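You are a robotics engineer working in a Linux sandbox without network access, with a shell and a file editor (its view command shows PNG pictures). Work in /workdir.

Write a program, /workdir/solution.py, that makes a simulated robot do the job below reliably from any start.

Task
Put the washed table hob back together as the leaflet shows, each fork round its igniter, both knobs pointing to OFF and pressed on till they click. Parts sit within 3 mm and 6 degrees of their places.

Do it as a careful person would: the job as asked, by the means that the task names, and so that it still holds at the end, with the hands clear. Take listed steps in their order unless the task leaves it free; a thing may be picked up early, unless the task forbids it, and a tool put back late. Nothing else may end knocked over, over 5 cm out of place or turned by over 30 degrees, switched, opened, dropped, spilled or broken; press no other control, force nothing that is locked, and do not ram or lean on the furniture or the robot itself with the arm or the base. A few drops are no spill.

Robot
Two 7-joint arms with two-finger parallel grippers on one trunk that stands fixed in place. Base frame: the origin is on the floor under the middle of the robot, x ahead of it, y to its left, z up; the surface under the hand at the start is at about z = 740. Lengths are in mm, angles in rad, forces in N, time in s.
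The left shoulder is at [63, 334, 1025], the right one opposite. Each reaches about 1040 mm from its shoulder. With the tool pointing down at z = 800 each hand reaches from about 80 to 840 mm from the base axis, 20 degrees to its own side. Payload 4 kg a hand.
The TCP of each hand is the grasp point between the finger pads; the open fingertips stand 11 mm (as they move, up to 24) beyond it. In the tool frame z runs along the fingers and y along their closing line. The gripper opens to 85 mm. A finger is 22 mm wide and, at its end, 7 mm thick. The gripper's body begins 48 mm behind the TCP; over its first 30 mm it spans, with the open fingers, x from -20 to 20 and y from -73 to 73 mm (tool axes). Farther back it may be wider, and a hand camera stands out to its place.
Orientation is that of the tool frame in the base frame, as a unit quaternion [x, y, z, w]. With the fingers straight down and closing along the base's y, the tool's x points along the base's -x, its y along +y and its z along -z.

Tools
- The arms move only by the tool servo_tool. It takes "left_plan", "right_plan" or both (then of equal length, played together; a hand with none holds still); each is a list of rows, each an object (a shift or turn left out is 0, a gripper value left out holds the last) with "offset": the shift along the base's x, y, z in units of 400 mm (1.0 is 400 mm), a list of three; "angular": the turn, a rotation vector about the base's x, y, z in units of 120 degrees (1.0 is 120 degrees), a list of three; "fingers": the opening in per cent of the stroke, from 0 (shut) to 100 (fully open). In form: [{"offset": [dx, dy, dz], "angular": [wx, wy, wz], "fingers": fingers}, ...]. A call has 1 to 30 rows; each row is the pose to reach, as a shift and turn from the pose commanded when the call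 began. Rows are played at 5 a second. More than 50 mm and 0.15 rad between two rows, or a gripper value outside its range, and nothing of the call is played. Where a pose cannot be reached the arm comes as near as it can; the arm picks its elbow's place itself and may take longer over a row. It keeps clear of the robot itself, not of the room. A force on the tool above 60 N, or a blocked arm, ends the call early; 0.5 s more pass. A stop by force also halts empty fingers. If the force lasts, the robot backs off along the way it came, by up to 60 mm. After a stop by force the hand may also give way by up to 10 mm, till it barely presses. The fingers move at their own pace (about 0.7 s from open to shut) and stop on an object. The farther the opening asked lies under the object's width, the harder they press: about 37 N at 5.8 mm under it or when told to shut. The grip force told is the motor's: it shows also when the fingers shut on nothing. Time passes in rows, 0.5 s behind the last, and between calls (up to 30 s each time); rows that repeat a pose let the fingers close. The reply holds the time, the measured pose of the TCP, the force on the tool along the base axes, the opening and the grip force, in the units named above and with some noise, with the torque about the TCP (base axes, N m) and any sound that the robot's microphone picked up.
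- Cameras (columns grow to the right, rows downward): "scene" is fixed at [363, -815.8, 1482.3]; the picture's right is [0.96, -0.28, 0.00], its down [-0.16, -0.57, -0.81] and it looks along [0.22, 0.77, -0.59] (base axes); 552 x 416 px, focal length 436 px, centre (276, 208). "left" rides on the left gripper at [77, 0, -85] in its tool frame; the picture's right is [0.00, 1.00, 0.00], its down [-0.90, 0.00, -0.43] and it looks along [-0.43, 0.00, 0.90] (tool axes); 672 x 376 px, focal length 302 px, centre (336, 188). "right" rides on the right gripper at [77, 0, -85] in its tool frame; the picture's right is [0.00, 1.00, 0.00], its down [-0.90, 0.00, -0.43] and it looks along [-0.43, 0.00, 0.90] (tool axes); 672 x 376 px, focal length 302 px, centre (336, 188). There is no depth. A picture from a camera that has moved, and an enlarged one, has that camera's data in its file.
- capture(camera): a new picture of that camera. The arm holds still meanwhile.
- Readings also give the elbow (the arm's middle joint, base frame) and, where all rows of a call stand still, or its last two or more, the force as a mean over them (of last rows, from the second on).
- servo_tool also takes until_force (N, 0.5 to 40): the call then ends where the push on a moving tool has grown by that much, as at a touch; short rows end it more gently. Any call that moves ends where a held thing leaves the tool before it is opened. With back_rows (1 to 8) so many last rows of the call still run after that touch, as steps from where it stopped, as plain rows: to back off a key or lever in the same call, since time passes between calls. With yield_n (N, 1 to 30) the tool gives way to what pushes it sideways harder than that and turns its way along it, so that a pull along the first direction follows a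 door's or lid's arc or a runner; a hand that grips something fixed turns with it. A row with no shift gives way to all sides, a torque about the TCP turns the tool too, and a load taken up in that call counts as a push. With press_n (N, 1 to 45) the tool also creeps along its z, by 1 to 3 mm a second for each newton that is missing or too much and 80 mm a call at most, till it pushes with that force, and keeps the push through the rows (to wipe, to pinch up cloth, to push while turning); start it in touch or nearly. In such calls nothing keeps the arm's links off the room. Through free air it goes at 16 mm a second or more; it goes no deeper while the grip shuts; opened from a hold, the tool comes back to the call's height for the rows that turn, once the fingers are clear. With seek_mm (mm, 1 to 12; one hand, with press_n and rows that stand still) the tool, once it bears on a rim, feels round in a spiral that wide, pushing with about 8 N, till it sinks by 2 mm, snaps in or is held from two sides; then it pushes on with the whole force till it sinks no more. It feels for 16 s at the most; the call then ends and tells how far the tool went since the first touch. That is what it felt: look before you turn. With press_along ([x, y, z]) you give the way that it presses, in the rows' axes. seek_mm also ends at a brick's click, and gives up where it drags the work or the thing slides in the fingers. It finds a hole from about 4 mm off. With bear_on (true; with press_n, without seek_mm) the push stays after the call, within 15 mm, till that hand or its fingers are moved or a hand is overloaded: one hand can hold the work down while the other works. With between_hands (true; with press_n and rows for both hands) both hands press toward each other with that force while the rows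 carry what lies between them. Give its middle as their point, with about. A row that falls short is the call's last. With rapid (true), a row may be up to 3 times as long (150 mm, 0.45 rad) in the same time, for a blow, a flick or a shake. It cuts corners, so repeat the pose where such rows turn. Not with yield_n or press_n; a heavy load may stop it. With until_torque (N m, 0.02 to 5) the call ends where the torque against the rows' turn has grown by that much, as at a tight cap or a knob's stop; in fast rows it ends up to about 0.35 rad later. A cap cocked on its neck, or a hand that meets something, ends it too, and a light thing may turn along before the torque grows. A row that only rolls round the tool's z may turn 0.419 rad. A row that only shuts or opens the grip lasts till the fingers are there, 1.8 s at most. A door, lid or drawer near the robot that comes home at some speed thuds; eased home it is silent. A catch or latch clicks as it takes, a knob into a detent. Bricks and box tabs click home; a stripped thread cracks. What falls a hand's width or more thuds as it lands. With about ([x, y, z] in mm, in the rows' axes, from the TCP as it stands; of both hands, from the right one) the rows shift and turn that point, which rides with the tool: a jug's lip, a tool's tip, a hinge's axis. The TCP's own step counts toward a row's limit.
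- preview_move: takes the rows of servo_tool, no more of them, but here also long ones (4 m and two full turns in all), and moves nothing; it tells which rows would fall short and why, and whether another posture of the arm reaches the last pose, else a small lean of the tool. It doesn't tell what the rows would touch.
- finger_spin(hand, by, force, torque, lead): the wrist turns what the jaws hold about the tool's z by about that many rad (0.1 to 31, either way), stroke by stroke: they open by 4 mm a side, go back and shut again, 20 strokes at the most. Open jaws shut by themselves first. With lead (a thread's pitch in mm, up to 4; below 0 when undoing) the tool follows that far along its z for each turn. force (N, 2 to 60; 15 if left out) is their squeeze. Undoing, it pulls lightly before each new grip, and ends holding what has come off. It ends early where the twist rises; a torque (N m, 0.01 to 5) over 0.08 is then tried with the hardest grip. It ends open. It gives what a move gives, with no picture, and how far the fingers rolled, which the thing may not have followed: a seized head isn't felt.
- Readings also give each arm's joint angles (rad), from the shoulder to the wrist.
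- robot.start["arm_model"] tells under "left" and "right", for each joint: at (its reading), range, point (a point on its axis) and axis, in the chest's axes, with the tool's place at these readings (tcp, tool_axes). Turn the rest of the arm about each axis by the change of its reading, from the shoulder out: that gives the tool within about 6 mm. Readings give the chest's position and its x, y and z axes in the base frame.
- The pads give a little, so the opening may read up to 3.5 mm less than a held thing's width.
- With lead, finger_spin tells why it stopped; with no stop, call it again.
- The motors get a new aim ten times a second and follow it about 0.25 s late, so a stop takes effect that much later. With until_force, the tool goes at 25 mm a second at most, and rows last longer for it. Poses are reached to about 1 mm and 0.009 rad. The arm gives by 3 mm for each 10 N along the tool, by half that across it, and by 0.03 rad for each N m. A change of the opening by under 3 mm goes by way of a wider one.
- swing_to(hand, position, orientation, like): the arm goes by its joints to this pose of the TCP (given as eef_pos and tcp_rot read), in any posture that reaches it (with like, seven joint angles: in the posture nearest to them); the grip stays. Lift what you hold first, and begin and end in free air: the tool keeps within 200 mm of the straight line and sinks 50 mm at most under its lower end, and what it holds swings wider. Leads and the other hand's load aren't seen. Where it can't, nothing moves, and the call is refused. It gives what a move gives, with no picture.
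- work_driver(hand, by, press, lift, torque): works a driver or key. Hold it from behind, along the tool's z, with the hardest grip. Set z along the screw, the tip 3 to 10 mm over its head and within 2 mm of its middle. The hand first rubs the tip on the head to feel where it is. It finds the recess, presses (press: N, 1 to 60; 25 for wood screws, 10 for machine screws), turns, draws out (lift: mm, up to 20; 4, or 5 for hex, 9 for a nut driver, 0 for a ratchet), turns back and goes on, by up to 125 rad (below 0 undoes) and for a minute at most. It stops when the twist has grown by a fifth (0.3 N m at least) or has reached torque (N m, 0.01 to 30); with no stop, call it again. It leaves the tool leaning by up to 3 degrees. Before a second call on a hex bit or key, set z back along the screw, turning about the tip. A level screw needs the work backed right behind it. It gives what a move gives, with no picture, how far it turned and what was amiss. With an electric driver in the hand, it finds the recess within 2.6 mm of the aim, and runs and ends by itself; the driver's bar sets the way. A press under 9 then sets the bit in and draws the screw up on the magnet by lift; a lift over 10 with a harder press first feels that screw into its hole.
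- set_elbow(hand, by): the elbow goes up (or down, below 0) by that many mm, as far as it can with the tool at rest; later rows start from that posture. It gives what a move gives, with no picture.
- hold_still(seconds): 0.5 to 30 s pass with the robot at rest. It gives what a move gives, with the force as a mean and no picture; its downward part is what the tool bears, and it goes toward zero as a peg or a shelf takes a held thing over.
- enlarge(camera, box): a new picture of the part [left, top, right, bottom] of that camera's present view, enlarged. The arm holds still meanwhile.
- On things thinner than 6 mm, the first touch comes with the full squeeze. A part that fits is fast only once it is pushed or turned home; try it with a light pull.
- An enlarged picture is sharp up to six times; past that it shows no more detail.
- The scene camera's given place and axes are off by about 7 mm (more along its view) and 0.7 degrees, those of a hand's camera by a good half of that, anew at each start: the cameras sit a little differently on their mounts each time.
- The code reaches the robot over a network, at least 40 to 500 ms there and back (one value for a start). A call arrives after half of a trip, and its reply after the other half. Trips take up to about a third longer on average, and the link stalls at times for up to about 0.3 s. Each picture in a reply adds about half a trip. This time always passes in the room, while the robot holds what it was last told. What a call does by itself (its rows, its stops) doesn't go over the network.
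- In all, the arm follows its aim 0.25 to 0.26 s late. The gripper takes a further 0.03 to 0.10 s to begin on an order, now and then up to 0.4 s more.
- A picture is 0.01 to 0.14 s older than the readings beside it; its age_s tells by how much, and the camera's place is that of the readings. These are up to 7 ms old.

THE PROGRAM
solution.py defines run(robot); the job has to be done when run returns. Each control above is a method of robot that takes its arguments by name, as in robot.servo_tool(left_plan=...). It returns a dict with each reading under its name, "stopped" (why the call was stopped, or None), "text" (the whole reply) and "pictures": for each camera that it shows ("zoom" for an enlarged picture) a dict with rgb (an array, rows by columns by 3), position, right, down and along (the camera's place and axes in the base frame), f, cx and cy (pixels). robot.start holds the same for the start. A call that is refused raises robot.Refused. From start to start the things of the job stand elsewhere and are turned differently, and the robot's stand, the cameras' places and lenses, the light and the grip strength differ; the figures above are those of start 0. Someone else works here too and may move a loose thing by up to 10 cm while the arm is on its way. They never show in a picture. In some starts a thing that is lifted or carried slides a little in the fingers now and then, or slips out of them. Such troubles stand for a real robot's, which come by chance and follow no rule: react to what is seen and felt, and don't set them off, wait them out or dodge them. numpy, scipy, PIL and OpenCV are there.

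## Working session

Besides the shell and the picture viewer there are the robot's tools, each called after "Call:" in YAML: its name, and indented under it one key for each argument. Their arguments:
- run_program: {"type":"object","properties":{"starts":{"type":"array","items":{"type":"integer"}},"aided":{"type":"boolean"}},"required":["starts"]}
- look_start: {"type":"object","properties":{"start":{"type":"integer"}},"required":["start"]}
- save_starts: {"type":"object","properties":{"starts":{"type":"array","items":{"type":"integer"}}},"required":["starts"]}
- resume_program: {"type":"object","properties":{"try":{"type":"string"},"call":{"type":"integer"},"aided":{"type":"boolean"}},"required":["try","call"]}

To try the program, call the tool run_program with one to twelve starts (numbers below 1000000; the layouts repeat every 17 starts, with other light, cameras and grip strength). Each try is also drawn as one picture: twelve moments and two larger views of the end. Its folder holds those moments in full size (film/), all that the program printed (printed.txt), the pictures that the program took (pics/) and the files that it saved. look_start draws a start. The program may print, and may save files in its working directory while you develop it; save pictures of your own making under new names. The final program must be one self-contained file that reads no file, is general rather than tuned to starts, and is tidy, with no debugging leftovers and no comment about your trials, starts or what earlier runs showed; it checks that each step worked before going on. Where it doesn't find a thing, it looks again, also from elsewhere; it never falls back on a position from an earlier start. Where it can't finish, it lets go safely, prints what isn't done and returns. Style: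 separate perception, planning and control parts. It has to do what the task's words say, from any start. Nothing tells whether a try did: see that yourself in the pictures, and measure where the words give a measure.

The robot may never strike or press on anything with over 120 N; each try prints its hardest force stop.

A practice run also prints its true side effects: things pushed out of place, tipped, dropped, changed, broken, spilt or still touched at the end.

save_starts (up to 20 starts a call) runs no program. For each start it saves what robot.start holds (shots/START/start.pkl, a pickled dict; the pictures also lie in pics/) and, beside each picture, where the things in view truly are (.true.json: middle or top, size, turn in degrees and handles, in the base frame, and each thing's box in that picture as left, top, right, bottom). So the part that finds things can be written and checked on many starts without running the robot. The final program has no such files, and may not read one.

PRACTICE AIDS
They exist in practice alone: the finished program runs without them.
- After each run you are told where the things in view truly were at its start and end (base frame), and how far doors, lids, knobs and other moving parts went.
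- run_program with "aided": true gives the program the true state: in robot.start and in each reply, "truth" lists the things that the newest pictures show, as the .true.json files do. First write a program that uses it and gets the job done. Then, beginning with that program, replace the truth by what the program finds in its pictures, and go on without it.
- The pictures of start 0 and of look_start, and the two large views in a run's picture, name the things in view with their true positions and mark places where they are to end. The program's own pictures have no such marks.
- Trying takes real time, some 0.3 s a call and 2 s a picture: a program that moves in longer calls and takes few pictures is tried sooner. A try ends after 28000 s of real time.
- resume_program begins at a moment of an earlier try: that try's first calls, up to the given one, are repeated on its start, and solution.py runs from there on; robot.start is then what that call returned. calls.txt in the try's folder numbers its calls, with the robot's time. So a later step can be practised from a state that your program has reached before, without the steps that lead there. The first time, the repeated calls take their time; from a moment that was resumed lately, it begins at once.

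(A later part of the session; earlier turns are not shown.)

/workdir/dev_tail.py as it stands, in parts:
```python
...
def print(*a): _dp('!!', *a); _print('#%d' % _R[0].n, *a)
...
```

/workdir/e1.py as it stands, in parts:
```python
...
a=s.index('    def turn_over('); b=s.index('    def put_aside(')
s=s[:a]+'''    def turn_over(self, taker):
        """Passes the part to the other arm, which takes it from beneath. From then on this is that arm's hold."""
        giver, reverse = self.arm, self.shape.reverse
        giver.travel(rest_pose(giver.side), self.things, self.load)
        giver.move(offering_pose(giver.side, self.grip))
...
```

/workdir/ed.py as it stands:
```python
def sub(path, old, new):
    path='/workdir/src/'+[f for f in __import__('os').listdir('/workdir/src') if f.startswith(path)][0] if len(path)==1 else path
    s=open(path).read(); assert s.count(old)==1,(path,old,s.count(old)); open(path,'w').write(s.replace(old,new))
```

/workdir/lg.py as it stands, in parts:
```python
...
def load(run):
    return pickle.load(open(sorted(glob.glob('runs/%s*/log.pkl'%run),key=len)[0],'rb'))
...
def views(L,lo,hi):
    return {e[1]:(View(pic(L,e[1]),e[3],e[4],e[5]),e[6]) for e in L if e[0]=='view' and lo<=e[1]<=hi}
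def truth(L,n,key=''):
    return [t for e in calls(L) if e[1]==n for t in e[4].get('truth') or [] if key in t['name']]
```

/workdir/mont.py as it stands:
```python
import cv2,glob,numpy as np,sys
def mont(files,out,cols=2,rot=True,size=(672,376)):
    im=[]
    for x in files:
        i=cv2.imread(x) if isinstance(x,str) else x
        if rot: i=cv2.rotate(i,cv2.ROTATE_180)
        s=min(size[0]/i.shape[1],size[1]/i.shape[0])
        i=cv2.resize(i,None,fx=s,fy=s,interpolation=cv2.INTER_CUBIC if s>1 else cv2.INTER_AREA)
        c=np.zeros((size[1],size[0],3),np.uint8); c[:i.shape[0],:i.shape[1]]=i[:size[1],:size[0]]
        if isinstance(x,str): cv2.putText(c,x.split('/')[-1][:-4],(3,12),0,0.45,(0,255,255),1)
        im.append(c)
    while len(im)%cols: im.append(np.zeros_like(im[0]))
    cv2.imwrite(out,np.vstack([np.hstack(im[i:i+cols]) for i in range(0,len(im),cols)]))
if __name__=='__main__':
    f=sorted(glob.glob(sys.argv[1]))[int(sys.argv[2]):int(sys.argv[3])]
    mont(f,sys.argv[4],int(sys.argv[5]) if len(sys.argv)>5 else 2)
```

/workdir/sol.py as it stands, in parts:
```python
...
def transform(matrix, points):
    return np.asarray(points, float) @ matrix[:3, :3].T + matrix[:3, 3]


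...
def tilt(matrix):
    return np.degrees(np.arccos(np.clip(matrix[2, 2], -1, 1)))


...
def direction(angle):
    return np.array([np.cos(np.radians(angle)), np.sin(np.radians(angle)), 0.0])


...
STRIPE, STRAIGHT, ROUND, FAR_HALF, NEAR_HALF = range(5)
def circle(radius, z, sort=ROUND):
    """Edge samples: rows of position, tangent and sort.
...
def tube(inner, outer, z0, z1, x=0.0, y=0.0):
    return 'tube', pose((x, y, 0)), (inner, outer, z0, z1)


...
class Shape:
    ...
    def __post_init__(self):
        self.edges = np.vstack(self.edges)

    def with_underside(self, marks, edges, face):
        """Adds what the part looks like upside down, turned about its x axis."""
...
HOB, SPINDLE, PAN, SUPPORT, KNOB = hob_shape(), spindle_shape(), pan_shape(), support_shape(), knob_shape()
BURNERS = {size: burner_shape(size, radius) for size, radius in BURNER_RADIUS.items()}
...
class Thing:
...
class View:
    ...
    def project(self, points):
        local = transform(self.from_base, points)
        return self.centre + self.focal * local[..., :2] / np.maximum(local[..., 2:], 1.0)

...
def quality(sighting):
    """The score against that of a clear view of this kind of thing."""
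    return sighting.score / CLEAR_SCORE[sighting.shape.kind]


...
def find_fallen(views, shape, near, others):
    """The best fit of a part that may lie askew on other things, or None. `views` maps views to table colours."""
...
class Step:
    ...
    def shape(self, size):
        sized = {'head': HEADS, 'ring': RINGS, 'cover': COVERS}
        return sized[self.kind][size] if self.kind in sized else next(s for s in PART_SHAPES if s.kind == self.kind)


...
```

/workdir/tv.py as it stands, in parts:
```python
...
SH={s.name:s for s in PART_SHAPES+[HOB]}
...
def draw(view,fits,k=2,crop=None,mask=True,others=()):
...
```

```bash
cd /workdir && cat build.sh; echo ----; cat dev_tail.py; echo ----; cat flip_tail.py; echo ----; cat drop_tail.py; echo ----; cat lg.py; echo ----; cat tv.py; echo ----; cat t28.py; echo ----; cat t29.py; echo ---; cat t16.py; ls; ls runs 2>/dev/null | tail -30
```

```text
cd /workdir; cat src/[a-z]_*.py > sol.py
if [ "$1" = dev ]; then cat sol.py dev_tail.py > solution.py; fi
if [ "$1" = final ]; then cp sol.py solution.py; fi
if [ "$1" = drop ]; then cat sol.py dev_tail.py drop_tail.py > solution.py; fi
----


# ---------------- development only
import pickle as _pk, time as _tm, traceback as _tb
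_LOG = []
_TXT = []
_print = print
def _dp(*a): _TXT.append(' '.join(str(x) for x in a))
def print(*a): _dp('!!', *a); _print('#%d' % _R[0].n, *a)
class _Rec:
    def __init__(s, r): s._r = r; s.start = r.start; s.Refused = r.Refused; s.n = 0; s.t = 0; s.last = dict(r.start)
    def __getattr__(s, name):
        f = getattr(s._r, name)
        def g(**kw):
            r = f(**kw); s.n += 1; s.t = r.get('clock', s.t); s.last.update(r)
            rec = {k: v for k, v in r.items() if k not in ('pictures', 'text')}
            if 'pictures' in r and r['pictures']:
                rec['pictures'] = {c: dict(p, rgb=cv2.imencode('.png', p['rgb'])[1]) for c, p in r['pictures'].items()}
            _LOG.append(('call', s.n, name, kw, rec))
            opts = {k: v for k, v in kw.items() if not k.endswith('_plan')}
            if (r.get('heard') or (r['stopped'] and 'until_force' not in opts) or 'press_n' in opts):
                _dp('     call', s.n, opts, 'stopped:', str(r['stopped'])[:160], 'heard:', r.get('heard'))
            return r
        return g
def _pp(p):
    return 'None' if p is None else '(%.1f %.1f %.1f h%.1f t%.1f)' % (*p[:3, 3], heading(p), tilt(p))
_R = [None]; _depth = [0]; _show = [False]; _ctx = ['']
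def _wrapf(name):
    f = globals()[name]
    def g(view, shape, place, *a, **k):
        _depth[0] += 1
        try: r = f(view, shape, place, *a, **k)
        finally: _depth[0] -= 1
        if _depth[0] == 0 and _show[0]:
            if name == 'refine': view = view[0]
            view.n = getattr(view, 'n', _R[0].n)
            d = (r.place - place)[:3, 3]; ax = view.tool[:3, :3] if name == 'fit_held' else np.eye(3)
            rv = Rotation.from_matrix(r.place[:3, :3] @ place[:3, :3].T).as_rotvec(degrees=True)
            _dp('   #%d %-10s %-8s %-17s q%.2f c%.2f d[%.1f %.1f %.1f] r[%.1f %.1f %.1f] %s' % (_R[0].n, _ctx[0], name, shape.name, quality(r), r.cover, *(d @ ax), *(rv @ ax), _pp(r.place)))
            oth = k.get('others', a[1] if name != 'fit_held' and len(a) > 1 else ())
            _LOG.append(('fit', view.n, name, shape.name, place, r.place, r.score, view.tool, view.width, inverse(view.stated) @ view.camera, [(o.shape.name, o.place) for o in oth], _ctx[0], r.cover))
        return r
    globals()[name] = g
for _n in ('locate', 'fit_held', 'refine'): _wrapf(_n)
def _quiet(obj, name):
    f = getattr(obj, name)
    def g(*a, **k):
        old = _show[0]; _show[0] = False
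        try: return f(*a, **k)
        finally: _show[0] = old
    setattr(obj, name, g)
_quiet(Workplace, 'survey'); _quiet(Workplace, 'search')
def _after(obj, name, fn=None):
    f = getattr(obj, name)
    def g(*a, **k):
        old = _ctx[0]; _ctx[0] = name
        try: r = f(*a, **k)
        finally: _ctx[0] = old
        if fn: fn(r, *a, **k)
        return r
    setattr(obj, name, g)
def _tr(r, job, part, seat):
    t, last = r; a = polar(t.side, t.grasp); b = polar(t.side, t.end @ t.grip.holding)
    _dp('%.0fs %s %s last=%s cost %.1f lean %.0f from az%.0f d%.0f tw%.0f to az%.0f d%.0f tw%.0f' % (_R[0].t, part.shape.name, t.side, last, t.cost, a[4], a[0], a[1], a[3], b[0], b[1], b[3]))
def _F(arm): return _R[0].last[arm.side + '_force']
_after(Assembly, 'approach', _tr)
for _n in ('confirm', 'sight_base'): _after(Assembly, _n)
_after(Hold, 'watch')
_after(Hold, 'take', lambda r, h, p: _dp('   #%d took w%.1f F%s' % (_R[0].n, h.arm.width, _F(h.arm))))
_after(Hold, 'lower', lambda r, h, end, *a, **k: _dp('   #%d lower short %.1f off %s F%s' % (_R[0].n, r, (h.place - end)[:2, 3].round(1), _F(h.arm))))
_after(Assembly, 'inspect', lambda r, job, arm, part, step, size: (_dp if r else print)('   => inspect', part.shape.name, r))
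_after(Assembly, 'review', lambda r, job: _dp('%.0fs review done' % _R[0].t))
_after(Workplace, 'search', lambda r, job, part, *a: print('   search', part.shape.name, _pp(part.place)))
_after(Workplace, 'calibrate', lambda r, job, arm: _dp('%.0fs calib' % _R[0].t, arm.side, arm.correction[:3, 3].round(1), Rotation.from_matrix(arm.correction[:3, :3]).as_rotvec(degrees=True).round(2), _pp(job.hob[0].place)))
_look = Arm.look
def _look2(arm):
    v = _look(arm); v.n = _R[0].n; _LOG.append(('view', v.n, arm.side, v.tool, v.width, arm.correction, arm.table)); return v
Arm.look = _look2
_ff = find_fallen
def find_fallen(views, shape, near, others):
    r = _ff(views, shape, near, others)
    _LOG.append(('fallen', [v.n for v in views], shape.name, near, [(o.shape.name, o.place) for o in others], r and (r.place, quality(r))))
    _dp('      fallen', [v.n for v in views], r and 'q%.2f c%.2f %s' % (quality(r), r.cover, _pp(r.place))); return r
_mis = misfits
def misfits(shape, place, seat, step, *a):
    r = _mis(shape, place, seat, step, *a); _dp('      misfit', _ctx[0], r.round(2)); _LOG.append(('mis', _R[0].n, shape.name, _ctx[0], r, place, seat)); return r
_run = run
def run(robot):
    _LOG.clear(); _TXT.clear(); _R[0] = _Rec(robot); _show[0] = True; t0 = _tm.time()
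    _LOG.append(('start', {k: v for k, v in robot.start.items() if k != 'pictures'}, {c: dict(p, rgb=cv2.imencode('.png', p['rgb'])[1]) for c, p in robot.start['pictures'].items()}))
    try: _run(_R[0])
    except Exception: print(_tb.format_exc())
    finally:
        _pk.dump(_LOG, open('log.pkl', 'wb')); print('robot %.0fs real %.0fs' % (_R[0].t, _tm.time() - t0))
        open('dev.txt', 'w').write('\n'.join(_TXT) + '\n')
----

def _flip(job, part):
    site = job.site
    transfer, last = job.approach(part, None)
    hold = Hold(site.arms[transfer.side], part.shape, transfer.grip, site.things(part))
    hold.take(transfer.start)
    other = site.arms['left' if transfer.side == 'right' else 'right']
    t0 = _R[0].t
    try: hold.turn_over(other)
    except Trouble as e: print('turn_over', e)
    print(part.shape.name, transfer.side, 'grip w%.1f' % transfer.grip.width, '->', hold.arm.side, 'w%.1f' % hold.arm.width, '%.0fs' % (_R[0].t - t0))
    hold.arm.look()
    hold.put_aside(); part.shape = hold.shape; part.place = settled(hold.place); hold.let_go()
    hold.arm.look()
    for look in site.near_looks(part.place[:3, 3])[:2]: site.look_from(*look)
def _run(robot):
    job = Assembly(robot); job.site.survey()
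    for part in job.site.parts[2:8] + job.site.parts[10:11]:
        _flip(job, part)
    job.site.park_both()
----

_rng = np.random.default_rng(); _carry = Hold.carry; _dropped = []
def _carry2(hold, end):
    if end[2, 3] > TABLE_Z + 20 and _dropped.count(hold.shape.name) < (2 if hold.shape in (PAN, SUPPORT, KNOB) else 1) and _rng.random() < 0.5:
        arm = hold.arm
        def play(tools, width=None):
            del arm.play
            _dropped.append(hold.shape.name)
            k = int(len(tools) * _rng.uniform(0.45, 0.98)); tools = tools[:k + 2]
            if len(tools) > 25: arm.call(tools[:-10]); k -= len(tools) - 10; tools = tools[-10:]
            rows = [{'offset': (s[:3] / 400).tolist(), 'angular': (s[3:] / 120).tolist()} for s in (motion(arm.aim, t) for t in tools)]
            rows[k]['fingers'] = min((arm.width + 7) / 0.85, 100)
            r = arm.robot.servo_tool(**{arm.side + '_plan': rows}); arm.read(r); arm.aim = arm.tool if r['stopped'] else tools[-1]
            arm.call([arm.aim] * 2, 0)
            raise Trouble('INJECTED drop at %s' % _pp(hold.place))
        arm.play = play
    _carry(hold, end)
Hold.carry = _carry2
----
import pickle,glob,cv2,numpy as np
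from sol import *
def load(run):
    return pickle.load(open(sorted(glob.glob('runs/%s*/log.pkl'%run),key=len)[0],'rb'))
def calls(L): return [e for e in L if e[0]=='call']
def pic(L,n):
    e=[e for e in L if e[0]=='call' and e[1]==n][0]; c,p=next(iter(e[4]['pictures'].items()))
    return dict(p,rgb=cv2.imdecode(p['rgb'],-1))
def fits(L,n=None): return [e for e in L if e[0]=='fit' and (n is None or e[1]==n)]
def view(L,n,old=False):
    f=fits(L,n)[0]; return View(pic(L,n),f[7],f[8],f[9])
def toolof(r,side): return pose(r[side+'_eef_pos'],rotation=Rotation.from_quat(r[side+'_tcp_rot']).as_matrix())
def views(L,lo,hi):
    return {e[1]:(View(pic(L,e[1]),e[3],e[4],e[5]),e[6]) for e in L if e[0]=='view' and lo<=e[1]<=hi}
def truth(L,n,key=''):
    return [t for e in calls(L) if e[1]==n for t in e[4].get('truth') or [] if key in t['name']]
----
from sol import *
import pickle,mont
MOUNT=pose((76.83,0,-85.10),rotation=np.array([[0,1,0],[-0.9027,0,-0.4303],[-0.4303,0,0.9027]]).T)
SH={s.name:s for s in PART_SHAPES+[HOB]}
def mk(pic,w=85,corr=np.eye(4)): return View(pic,camera_pose(pic)@inverse(MOUNT),w,corr)
def tplace(t):
    s=SH[t['name']]; c=np.array(t['centre'],float); c[2]=t['foot_top_z'][0]; y=t['yaw']
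    if s.kind=='head': c+=direction(y+90)*(40-s.radius)/2; y-=90
    if s.kind=='knob': y+=90
    if s.kind=='support': y+=45
    if s is HOB: y+=90; c+=17.7*direction(y)
    return s,pose(c,y)
def draw(view,fits,k=2,crop=None,mask=True,others=()):
    im=cv2.resize(np.uint8(view.rgb[...,::-1]),None,fx=k,fy=k,interpolation=cv2.INTER_CUBIC)
    if mask:
        cs,_=cv2.findContours(view.open,cv2.RETR_LIST,cv2.CHAIN_APPROX_SIMPLE)
        cv2.polylines(im,[c*k for c in cs],True,(255,0,255),1)
    allp=[]
    for s,p in fits:
        px=view.outline(s,p,others).pixels; allp+=list(px)
        for q in px: cv2.circle(im,(int((q[0]*k-.5)*16),int((q[1]*k-.5)*16)),12,(0,255,0),-1,cv2.LINE_AA,4)
    if crop and allp:
        a=np.array(allp); lo=np.maximum(a.min(0)-crop,0)*k; hi=(a.max(0)+crop)*k
        im=im[int(lo[1]):int(hi[1]),int(lo[0]):int(hi[0])]
    return im
----
from lg import *
from tv import draw,SH
import mont,sys
L=load('028_start37'); ims=[]; V=views(L,0,9999)
for name,ns,px in (('large flame ring',(115,119,121),(339,200)),('small flame ring',(145,149,151),(339,200)),('large flame cover',(175,179,181),(339,197))):
    s=SH[name].reverse; c=V[ns[0]][0].on_level(np.array(px),750)-(0,0,10)
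    for n in ns:
        v,tab=V[n]; f=locate(v,s,pose(c),12); g=locate(v,s.reverse,pose(c),12); h=refine([v],s,f.place,LOOSE)
        print(n,s.name,round(np.linalg.norm(v.eye-c)),'score %.2f q %.2f vs upright %.2f'%(f.score,quality(f),quality(g)),looks_like(v,s,f.place,tab),looks_like(v,s.reverse,g.place,tab),f.place[:3,3].round(1),h.place[2,3].round(1))
        ims.append(draw(v,[(s,f.place)],4,crop=12,mask=False))
mont.mont(ims,'v/a.png',3,True,(400,360))
----
"""upright against overturned in the confirm views"""
from lg import *
from tv import SH
import sys,re,os,collections
SH.update({s.name:s for s in [*BURNERS.values(),SPINDLE]}); SH.update({s.reverse.name:s.reverse for s in PART_SHAPES if s.reverse})
D=collections.defaultdict(list)
for d in sorted(glob.glob('runs/*')):
    if not re.match(sys.argv[1],d[5:]) or not os.path.exists(d+'/log.pkl'): continue
    L=load(d[5:])
    for f in fits(L):
        s=SH[f[3]]
        if f[11]=='confirm' and s.reverse and f[6]>0.3 and lies_flat(f[5]):
            v=View(pic(L,f[1]),f[7],f[8],f[9]); a=locate(v,s,f[5],12); b=locate(v,s.reverse,f[5],12)
            D[s.name].append((quality(a),quality(b)))
np.set_printoptions(suppress=True,precision=2,linewidth=200)
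for k,v in sorted(D.items()):
    v=np.array(v); print(k,len(v),'own',np.percentile(v[:,0],[0,50]),'other',np.percentile(v[:,1],[50,100]),'diff',np.sort(v[:,0]-v[:,1])[:6])
---
from lg import *
from tv import *
import time
np.set_printoptions(suppress=True,precision=2)
L=load('024_start17'); V=list(views(L,165,176).values()); shape=HEADS['small']
hob=pose((745.6,139.7,740),-4.2); others=hob_things(hob)+[Thing(PAN,hob@BURNER_AT[s]) for s in BURNER_AT]+[Thing(HEADS['large'],hob@BURNER_AT['large']@pose((0,0,7),180))]
for k in range(3):
    t0=time.time(); f=find_fallen(dict(V[k:k+2]),shape,np.array([684,80,800.]),others); print(f and (quality(f),f.place[:3,3],tilt(f.place),heading(f.place)),time.time()-t0)
base.py
build.sh
cal.py
data
dev_tail.py
dims.py
drop_tail.py
ds.py
e1.py
ed.py
er.py
er2.py
ev.py
fe.py
fh.py
flip_tail.py
geo.py
geo2.py
geo3.py
geo4.py
head.py
kin.py
lg.py
mont.py
mt.py
mt2.py
pics
prof.py
runs
sf.py
shots
sl.py
sol.py
solution.py
src
src_noflip
src_old
st.py
start0
sv.py
t1.py
t10.py
t11.py
t12.py
t13.py
t14.py
t15.py
t16.py
t17.py
t18.py
t19.py
t2.py
t20.py
t21.py
t22.py
t23.py
t24.py
t25.py
t26.py
t27.py
t28.py
t29.py
t3.py
t4.py
t5.py
t6.py
t7.py
t8.py
t9.py
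tj.py
tk.py
tp.py
tr.py
tune.py
tv.py
v
x1.py
x2.py
x3.py
x_tail.py
zv.py
022_start1
022_start12
023_start12
023_start14
023_start16
023_start9
024_start17
024_start18
024_start19
024_start21
024_start24
024_start28
024_start30
024_start32
025_start17
026_start11
026_start17
026_start4
026_start7
027_start34
027_start35
027_start37
027_start39
027_start42
027_start47
027_start48
027_start50
028_start37
028_start39
029_start39
```

```bash
cd /workdir && python - <<'E'
from ed import sub
sub('b', "solids = [tube(0, radius - 9.5, 0, 6), tube(0, radius - 0.1, 6, 12.5), tube(0, radius - 1.7, 12.5, 14)]", "boss = radius - 11.7\n    solids = [tube(0, boss, 0, 6), tube(0, radius - 0.1, 6, 12.5), tube(0, radius - 1.7, 12.5, 14)]")
sub('b', "edges = [circle(radius - 0.1, 8), circle(radius - 9.5, 14), circle(radius - 9.5, 8, NEAR_HALF)]\n    return shape.with_underside(((radius,), 8), edges, (radius - 14, 14))", "edges = [circle(radius - 0.1, 8), circle(boss, 14), circle(boss, 8, NEAR_HALF)]\n    return shape.with_underside(((radius,), 8), edges, (0.7 * boss, 14))")
E
cat ed.py; sh build.sh; python t28.py; cat runs/028_start37/printed.txt; cat runs/028_start39/printed.txt; cat runs/029_start39/printed.txt
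```

```text
def sub(path, old, new):
    path='/workdir/src/'+[f for f in __import__('os').listdir('/workdir/src') if f.startswith(path)][0] if len(path)==1 else path
    s=open(path).read(); assert s.count(old)==1,(path,old,s.count(old)); open(path,'w').write(s.replace(old,new))
115 overturned large flame ring 168 score 0.51 q 1.01 vs upright 0.74 True True [ 420.5 -179.7  740. ] 741.4
119 overturned large flame ring 341 score 0.82 q 1.63 vs upright 0.97 True True [ 420.5 -179.9  740. ] 742.9
121 overturned large flame ring 346 score 0.82 q 1.63 vs upright 0.98 True True [ 420.3 -179.7  740. ] 739.5
145 overturned small flame ring 172 score 0.58 q 1.15 vs upright 0.82 True True [ 600.7 -219.9  740. ] 739.5
149 overturned small flame ring 342 score 0.71 q 1.42 vs upright 0.90 True True [ 600.7 -220.1  740. ] 739.4
151 overturned small flame ring 348 score 0.73 q 1.46 vs upright 0.93 True True [ 601.3 -220.4  740. ] 740.0
175 overturned large flame cover 172 score 0.55 q 0.72 vs upright 0.69 True False [360.5 -99.3 740. ] 740.3
179 overturned large flame cover 341 score 0.78 q 1.03 vs upright 1.16 True False [ 360.2 -100.   740. ] 742.5
181 overturned large flame cover 346 score 0.76 q 1.00 vs upright 1.13 True False [ 361.  -100.9  740. ] 741.1
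#47 turn_over a swing was refused (it found no way there; nothing moved)
#47 large burner head left grip w58.0 -> left w57.9 9s
#77 small burner head left grip w46.0 -> right w63.1 42s
#107 large flame ring left grip w58.0 -> right w57.7 41s
#137 small flame ring left grip w46.0 -> right w45.1 44s
#167 large flame cover left grip w60.0 -> right w59.8 50s
#188 turn_over stopped in row 12 (left hand): the held thing left the tool; the commanded pose is now the measured one
#188 small flame cover left grip w48.0 -> left w0.0 3s
#207 turn_over a swing was refused (it found no way there; nothing moved)
#207 hob knob left grip w11.9 -> left w12.0 9s
#223 robot 522s real 573s
#38    search drip pan (479.3 489.9 740.0 h-0.0 t0.0)
#42    search pan support (699.2 534.0 740.0 h3.5 t0.0)
#53 turn_over a swing was refused (it found no way there; nothing moved)
#53 large burner head left grip w58.0 -> left w58.1 11s
#84 turn_over a swing was refused (it found no way there; nothing moved)
#84 small burner head right grip w46.0 -> left w62.7 42s
#87 overturned small burner head: stopped in row 7 (left hand): the arm was blocked (upper arm on something outside); the commanded pose is now the measured one
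#88 Traceback (most recent call last):
  File "solution.py", line 1683, in run
    try: _run(_R[0])
         ~~~~^^^^^^^
  File "solution.py", line 1706, in _run
    _flip(job, part)
    ~~~~~^^^^^^^^^^^
  File "solution.py", line 1700, in _flip
    hold.put_aside(); part.shape = hold.shape; part.place = settled(hold.place); hold.let_go()
    ~~~~~~~~~~~~~~^^
  File "solution.py", line 1242, in put_aside
    self.arm.feel(pose((0, 0, TABLE_Z - 5 - self.place[2, 3])) @ self.arm.aim, 4, 3)
    ~~~~~~~~~~~~~^^^^^^^^^^^^^^^^^^^^^^^^^^^^^^^^^^^^^^^^^^^^^^^^^^^^^^^^^^^^^^^^^^^
  File "solution.py", line 1117, in feel
    raise Trouble(stopped)
<run_path>.Trouble: stopped in row 5 (left hand): the arm was blocked (upper arm on something outside); the commanded pose is now the measured one

#88 robot 235s real 267s
#7 stage left [ 18.  25. -21. 100.  10.  58. -42.] [ 227.  283. 1409.] [0.5 0.3] 21.2
#8 offer (420, 930, 15) left [-50. 111. -80. 134. -17. -12.  39.] [310. 636. 883.] [0.6 0.2] 25.4
#9 spun left [-48. 103. -74. 134.  27. -14.  83.] [325. 641. 937.] [0.4 0.3] 28.7
#9 [ 0. -0.  1.]
#10 back left [ 17.  25. -21. 100.  10.  57. -41.] [ 228.  283. 1408.] [1.  0.3] 34.5
#11 stage left [ 17.  25. -21. 100.  10.  57. -41.] [ 228.  283. 1408.] [0.7 0.3] 35.9
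#12 offer (420, 930, -25) left [-29.  80. -55.  95. -31.  62.  40.] [ 419.  537. 1106.] [1.2 0.2] 40.0
#13 spun left [-35.  95. -77.  94.  -3.  55. 106.] [398. 581. 992.] [0.8 0.3] 43.4
#13 [0. 0. 1.]
#14 back left [ 19.  25. -19. 100.   9.  57. -41.] [ 224.  282. 1408.] [0.5 0. ] 49.1
#15 stage left [ 19.  25. -19. 100.   9.  57. -41.] [ 225.  278. 1405.] [0.4 0.1] 50.5
#16 the arm does not reach its pose
#16 trouble left [-48.  55. -80. 145. -22. -22.   1.] [ 284.  593. 1268.] [0. 0.] 53.3
#18 stage left [ 17.  33. -17.  92.  11.  57. -38.] [ 276.  267. 1382.] [1.  0.2] 62.6
#19 offer (480, 900, -15) left [-32.  87. -60.  91. -27.  54.  38.] [ 408.  560. 1052.] [0.7 0. ] 66.8
#20 spun left [-37. 102. -80.  91.   3.  50. 103.] [386. 588. 944.] [0.6 0.5] 70.1
#20 [-0.  0.  1.]
#21 back left [ 19.  32. -14.  92.   9.  57. -36.] [ 271.  262. 1382.] [0.9 0.3] 75.9
#22 stage left [ 19.  32. -14.  92.   9.  57. -36.] [ 270.  259. 1382.] [0.6 0.2] 77.2
#23 offer (480, 900, 30) left [-45. 116. -77. 134.  10. -31.  19.] [318. 606. 844.] [1.  0.4] 81.4
#24 spun left [-38.  96. -59. 134.  45. -45.  66.] [385. 595. 985.] [0.7 0.2] 84.8
#24 [-0.  0.  1.]
#25 back left [ 20.  32. -13.  92.   9.  57. -36.] [ 271.  259. 1380.] [0.7 0.3] 90.5
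#28 stage right [ 18.  25. -20. 100.  10.  57. -42.] [ 229. -282. 1409.] [0.8 0.4] 98.2
#29 offer (420, 930, 15) right [-49. 111. -80. 134. -15. -13.  37.] [ 310. -637.  884.] [1.3 0.3] 102.4
#30 spun right [-48. 104. -74. 134.  27. -13.  83.] [ 326. -642.  932.] [1.  0.3] 105.7
#30 [-0. -0.  1.]
#31 back right [ 18.  25. -21. 100.  10.  57. -42.] [ 228. -281. 1409.] [1.2 0.1] 111.5
#32 stage right [ 18.  25. -21. 100.  10.  57. -42.] [ 228. -281. 1409.] [0.5 0. ] 112.9
#33 offer (420, 930, -25) right [-29.  80. -55.  94. -31.  62.  40.] [ 416. -534. 1109.] [0.7 0.4] 117.0
#34 spun right [-35.  95. -77.  94.  -3.  56. 106.] [ 401. -578.  995.] [1. 0.] 120.4
#34 [0. 0. 1.]
#35 back right [ 19.  25. -19. 100.   9.  57. -41.] [ 224. -280. 1410.] [0.9 0.2] 126.1
#36 stage right [ 19.  25. -19. 100.   9.  57. -41.] [ 225. -280. 1410.] [0.6 0.3] 127.5
#37 the arm does not reach its pose
#37 trouble right [-47.  56. -80. 145. -22. -23.   1.] [ 288. -588. 1265.] [0. 0.] 130.3
#39 stage right [ 18.  33. -17.  92.  11.  57. -38.] [ 276. -268. 1380.] [0.8 0.4] 139.2
#40 offer (480, 900, -15) right [-32.  87. -60.  91. -27.  54.  38.] [ 413. -562. 1050.] [1.8 0.5] 143.4
#41 spun right [-37. 102. -80.  91.   3.  50. 103.] [ 383. -589.  945.] [0.6 0.4] 146.7
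#41 [-0. -0.  1.]
#42 back right [ 19.  32. -14.  92.   9.  56. -36.] [ 272. -263. 1380.] [0.2 0.3] 152.5
#43 stage right [ 19.  32. -14.  92.   9.  56. -36.] [ 272. -263. 1380.] [0.6 0.4] 153.8
#44 offer (480, 900, 30) right [-45. 116. -77. 134.  12. -31.  19.] [ 319. -609.  843.] [1.  0.4] 158.0
#45 spun right [-38.  96. -59. 134.  45. -45.  66.] [ 385. -597.  988.] [0.8 0.4] 161.3
#45 [-0.  0.  1.]
#46 back right [ 20.  32. -13.  93.   8.  56. -36.] [ 270. -258. 1384.] [0.2 0.4] 167.1
#48 robot 172s real 114s
```

View /workdir/v/a.png

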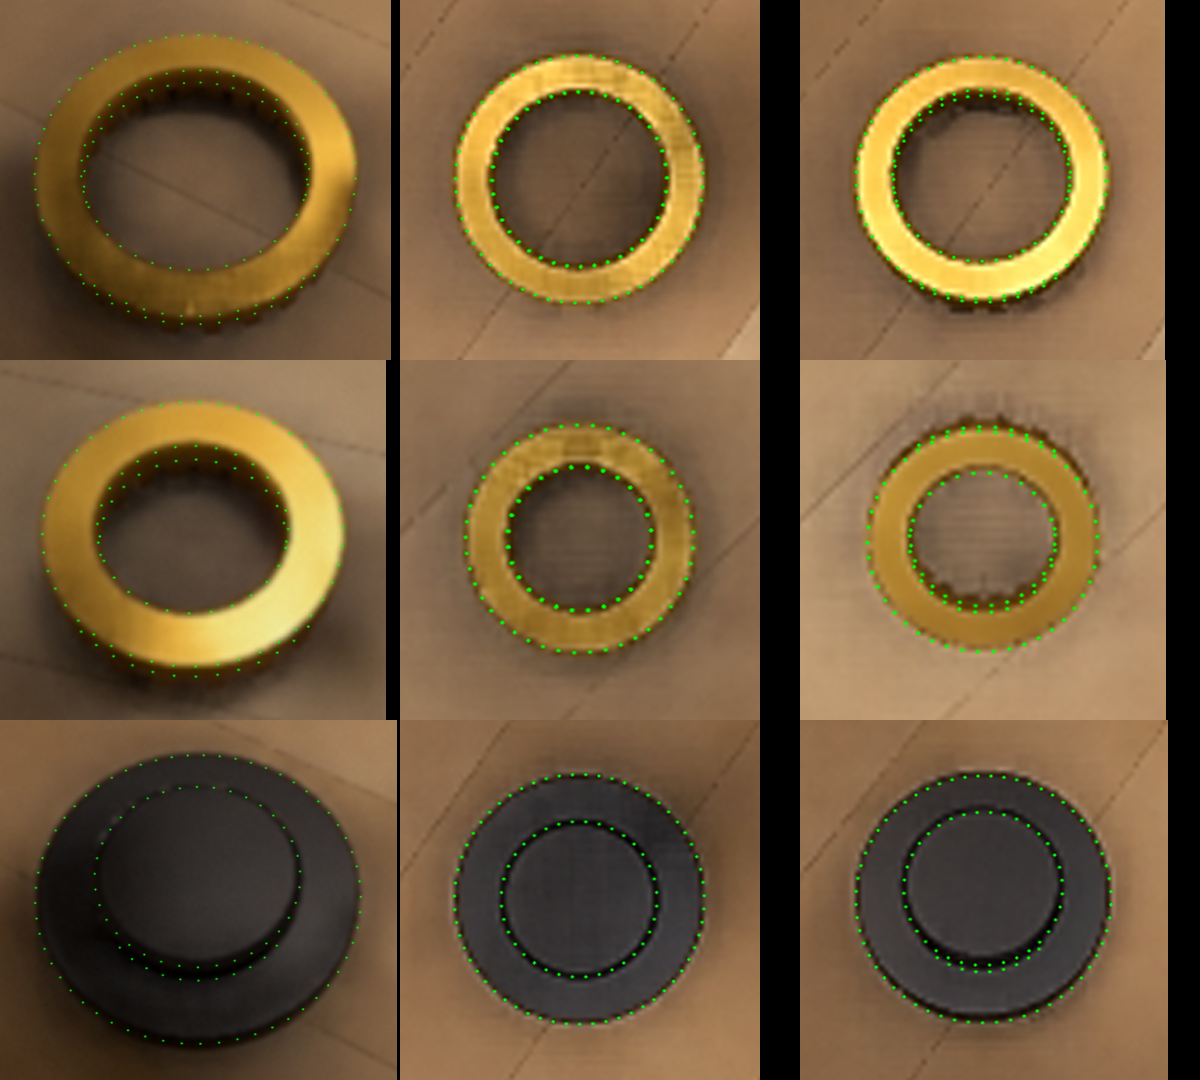

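```bash
cd /workdir && cat > t30.py <<'E'
from lg import *
from tv import draw,SH
import mont,sys
ims=[]
L=load('026_start4'); V=views(L,480,496); c=np.array([613,208,803.])
for n,(v,t) in V.items():
    p=v.project(c); print(n,p,v.eye.round())
    if 30<p[0]<640 and 30<p[1]<346:
        x,y=np.int32(p); ims.append(cv2.resize(np.uint8(v.rgb[y-30:y+30,x-30:x+30,::-1]),None,fx=5,fy=5,interpolation=cv2.INTER_CUBIC))
print([ (t['name'],t) for n in (486,488) for t in truth(L,n,'knob')])
L=load('026_start7'); V=views(L,340,352); c=np.array([525,235,747.])
for n,(v,t) in V.items():
    p=v.project(c); print(n,p,v.eye.round())
    if 40<p[0]<630 and 40<p[1]<336:
        x,y=np.int32(p); ims.append(cv2.resize(np.uint8(v.rgb[y-37:y+38,x-37:x+38,::-1]),None,fx=4,fy=4,interpolation=cv2.INTER_CUBIC))
mont.mont(ims,'v/a.png',4,True,(300,300))
E
python t30.py
```

```text
486 [336.67998231 223.20265446] [ 649.  200. 1076.]
488 [337.59272236 194.98026074] [ 744.  179. 1067.]
490 [336.36936992 181.55753883] [ 552.  220. 1067.]
492 [296.11808266 158.8983505 ] [ 672.  295. 1067.]
494 [515.72637134 -22.05962729] [ 558.  379. 1155.]
496 [487.45794712 207.01279347] [ 622.  380. 1155.]
[('hob knob', {'name': 'hob knob', 'centre': [613.0, 208.0, 803.0], 'size': [36.0, 36.0, 28.0], 'yaw': -45.0, 'tilt': 129, 'foot_top_z': [781.0, 826.0]}), ('hob knob', {'name': 'hob knob', 'centre': [602.0, -171.0, 754.0], 'size': [36.0, 36.0, 28.0], 'yaw': -142.0, 'tilt': 0, 'foot_top_z': [740.0, 768.0]}), ('hob knob', {'name': 'hob knob', 'centre': [613.0, 208.0, 803.0], 'size': [36.0, 36.0, 28.0], 'yaw': -45.0, 'tilt': 129, 'foot_top_z': [781.0, 826.0]}), ('hob knob', {'name': 'hob knob', 'centre': [602.0, -171.0, 754.0], 'size': [36.0, 36.0, 28.0], 'yaw': -142.0, 'tilt': 0, 'foot_top_z': [740.0, 768.0]})]
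343 [398.45347475 252.29192404] [ 603.  300. 1081.]
345 [394.43511968 203.54156407] [ 701.  299. 1069.]
347 [274.75737165 206.2902845 ] [ 607.  409. 1068.]
350 [402.25869057  74.54140845] [ 591.  205. 1068.]
352 [444.63878286  76.85619592] [ 561.  377. 1159.]
```

View /workdir/v/a.png

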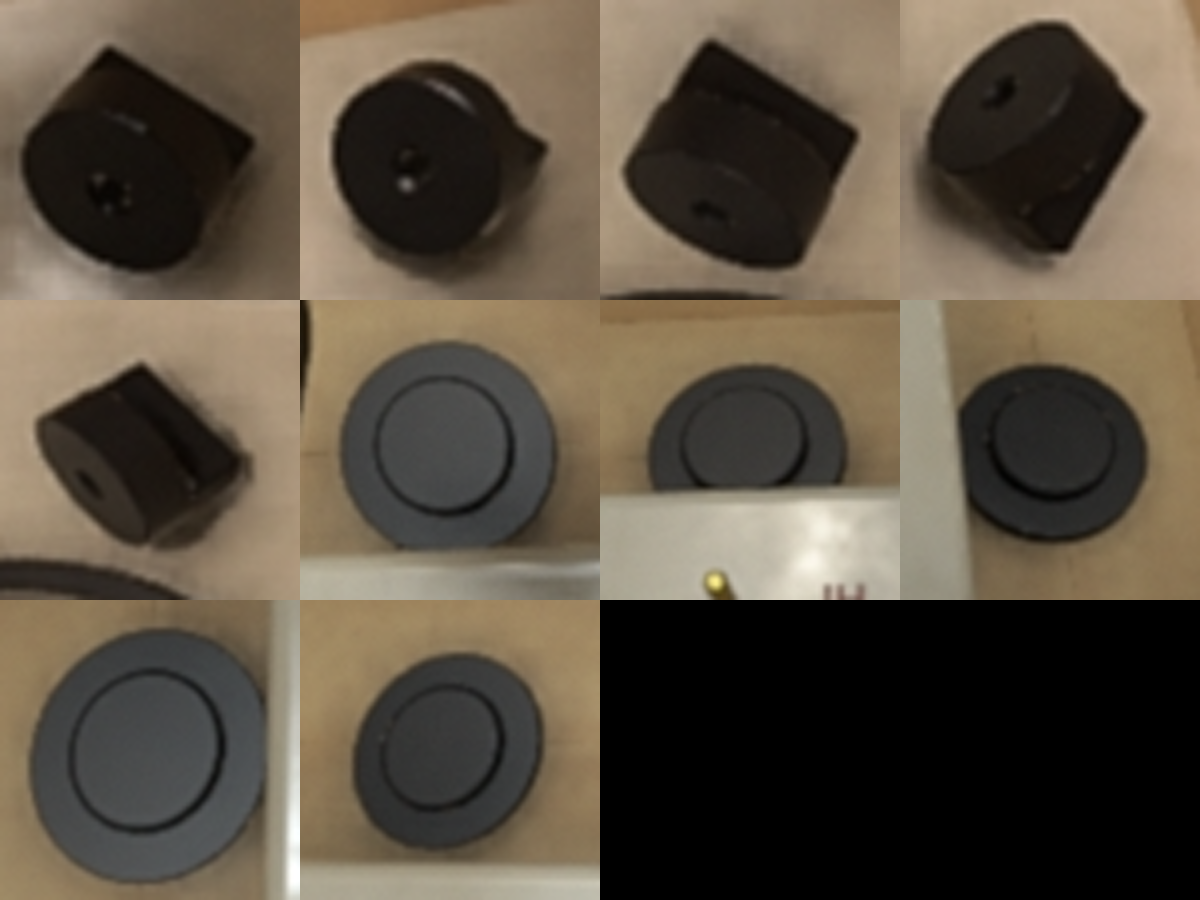

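```bash
cd /workdir && python - <<'E'
from ed import sub
sub('b', """    def __post_init__(self):
        self.edges = np.vstack(self.edges)
""", """    def __post_init__(self):
        self.edges = np.vstack(self.edges)

    @property
    def sides(self):
        return (self, self.reverse) if self.reverse else (self,)
""")
sub('c', """    tilts = [np.zeros(3)] + [slope * direction(yaw) for slope in (11, 22) for yaw in np.arange(0, 360, 660 / slope)]
""", """    slopes = (52,) if shape is KNOB.reverse else (11, 22)       # a knob tips over onto its bar and its skirt
    tilts = [np.zeros(3)] + [slope * direction(yaw) for slope in slopes for yaw in np.arange(0, 360, 660 / slope)]
""")
E
sh build.sh; cat > t31.py <<'E'
from lg import *
from tv import draw,SH
import mont,sys,time
np.set_printoptions(suppress=True,precision=2)
SH.update({s.name:s for s in [*BURNERS.values(),SPINDLE]})
ims=[]
for run,lo,hi in (('026_start4',480,496),('026_start7',340,352)):
    L=load(run); V=views(L,lo,hi)
    for e in L:
        if e[0]=='fallen' and lo<=e[1][0]<=hi:
            vs=dict(V[n] for n in e[1]); oth=[Thing(SH[n],p) for n,p in e[4]]
            for s in SH[e[2]].sides:
                t0=time.time(); f=find_fallen(vs,s,e[3],oth)
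                print(e[1],s.name,f and (round(quality(f),2),transform(f.place,(0,0,s.height/2)),tilt(f.place).round(1)),round(time.time()-t0,1))
                if f: ims+=[draw(v,[(s,f.place)],5,crop=10,mask=False) for v in vs]
mont.mont(ims,'v/a.png',4,True,(300,300))
E
python t31.py
```

```text
[486, 488] hob knob None 26.0
[486, 488] overturned hob knob (np.float64(0.8), array([612.47, 207.75, 801.03]), np.float64(49.7)) 18.1
[488, 490] hob knob None 20.5
[488, 490] overturned hob knob (np.float64(0.82), array([613.32, 207.69, 802.8 ]), np.float64(51.1)) 18.2
[490, 492] hob knob None 20.2
[490, 492] overturned hob knob (np.float64(0.83), array([613.15, 207.64, 803.38]), np.float64(51.1)) 16.7
[343, 345] large flame cover None 12.8
[343, 345] overturned large flame cover (np.float64(0.89), array([524.29, 234.87, 745.57]), np.float64(6.2)) 15.2
[345, 347] large flame cover None 15.5
[345, 347] overturned large flame cover (np.float64(0.88), array([525.45, 234.79, 745.24]), np.float64(6.3)) 16.3
[347, 350] large flame cover None 17.3
[347, 350] overturned large flame cover (np.float64(0.92), array([524.4 , 234.9 , 747.07]), np.float64(4.1)) 16.7
```

```bash
cd /workdir && grep -n "sides\|slopes = " src/*.py
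```

```text
src/b_models.py:57:    def sides(self):
src/c_perception.py:190:        slopes = np.vstack([edge_slopes(view, outlines[view], frame) for view in views]) * freedom
src/c_perception.py:318:    slopes = (52,) if shape is KNOB.reverse else (11, 22)       # a knob tips over onto its bar and its skirt
```

View /workdir/v/a.png

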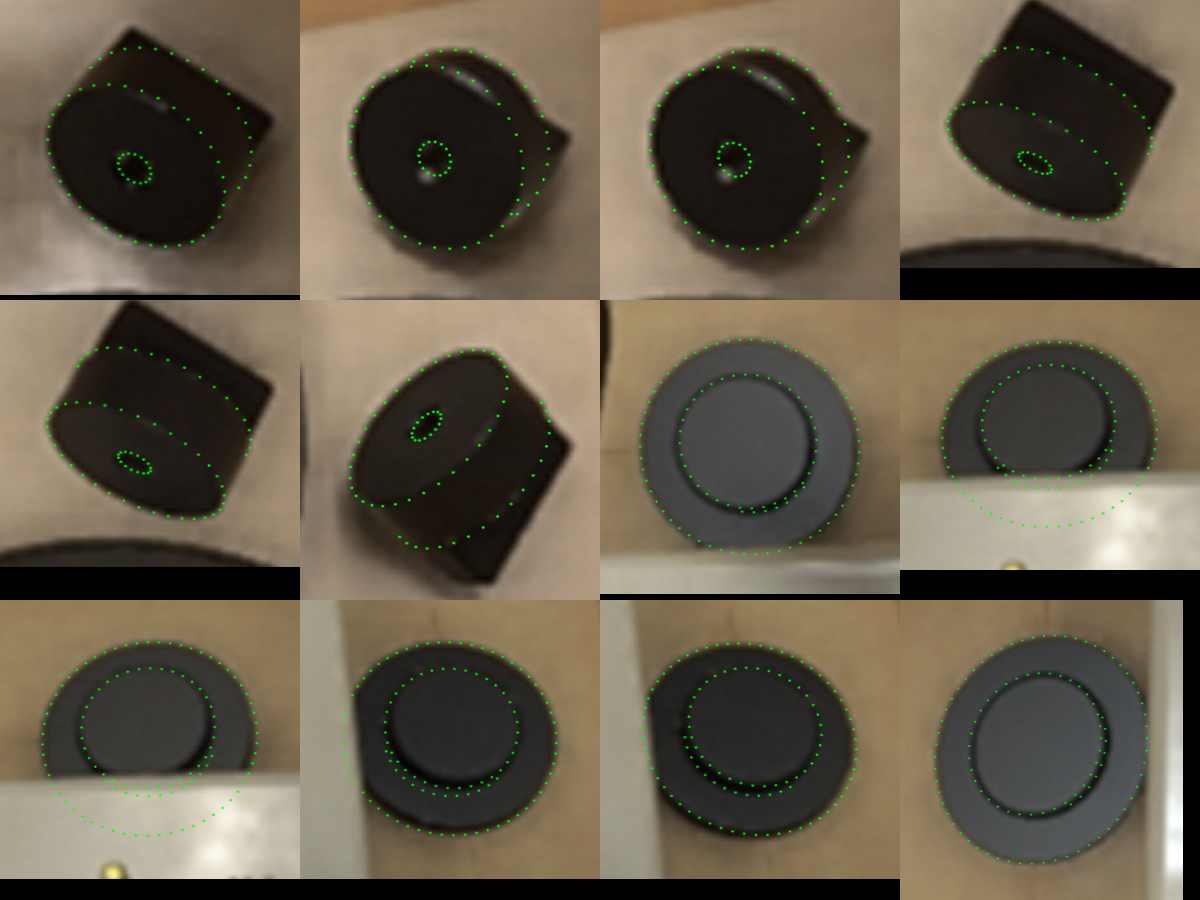

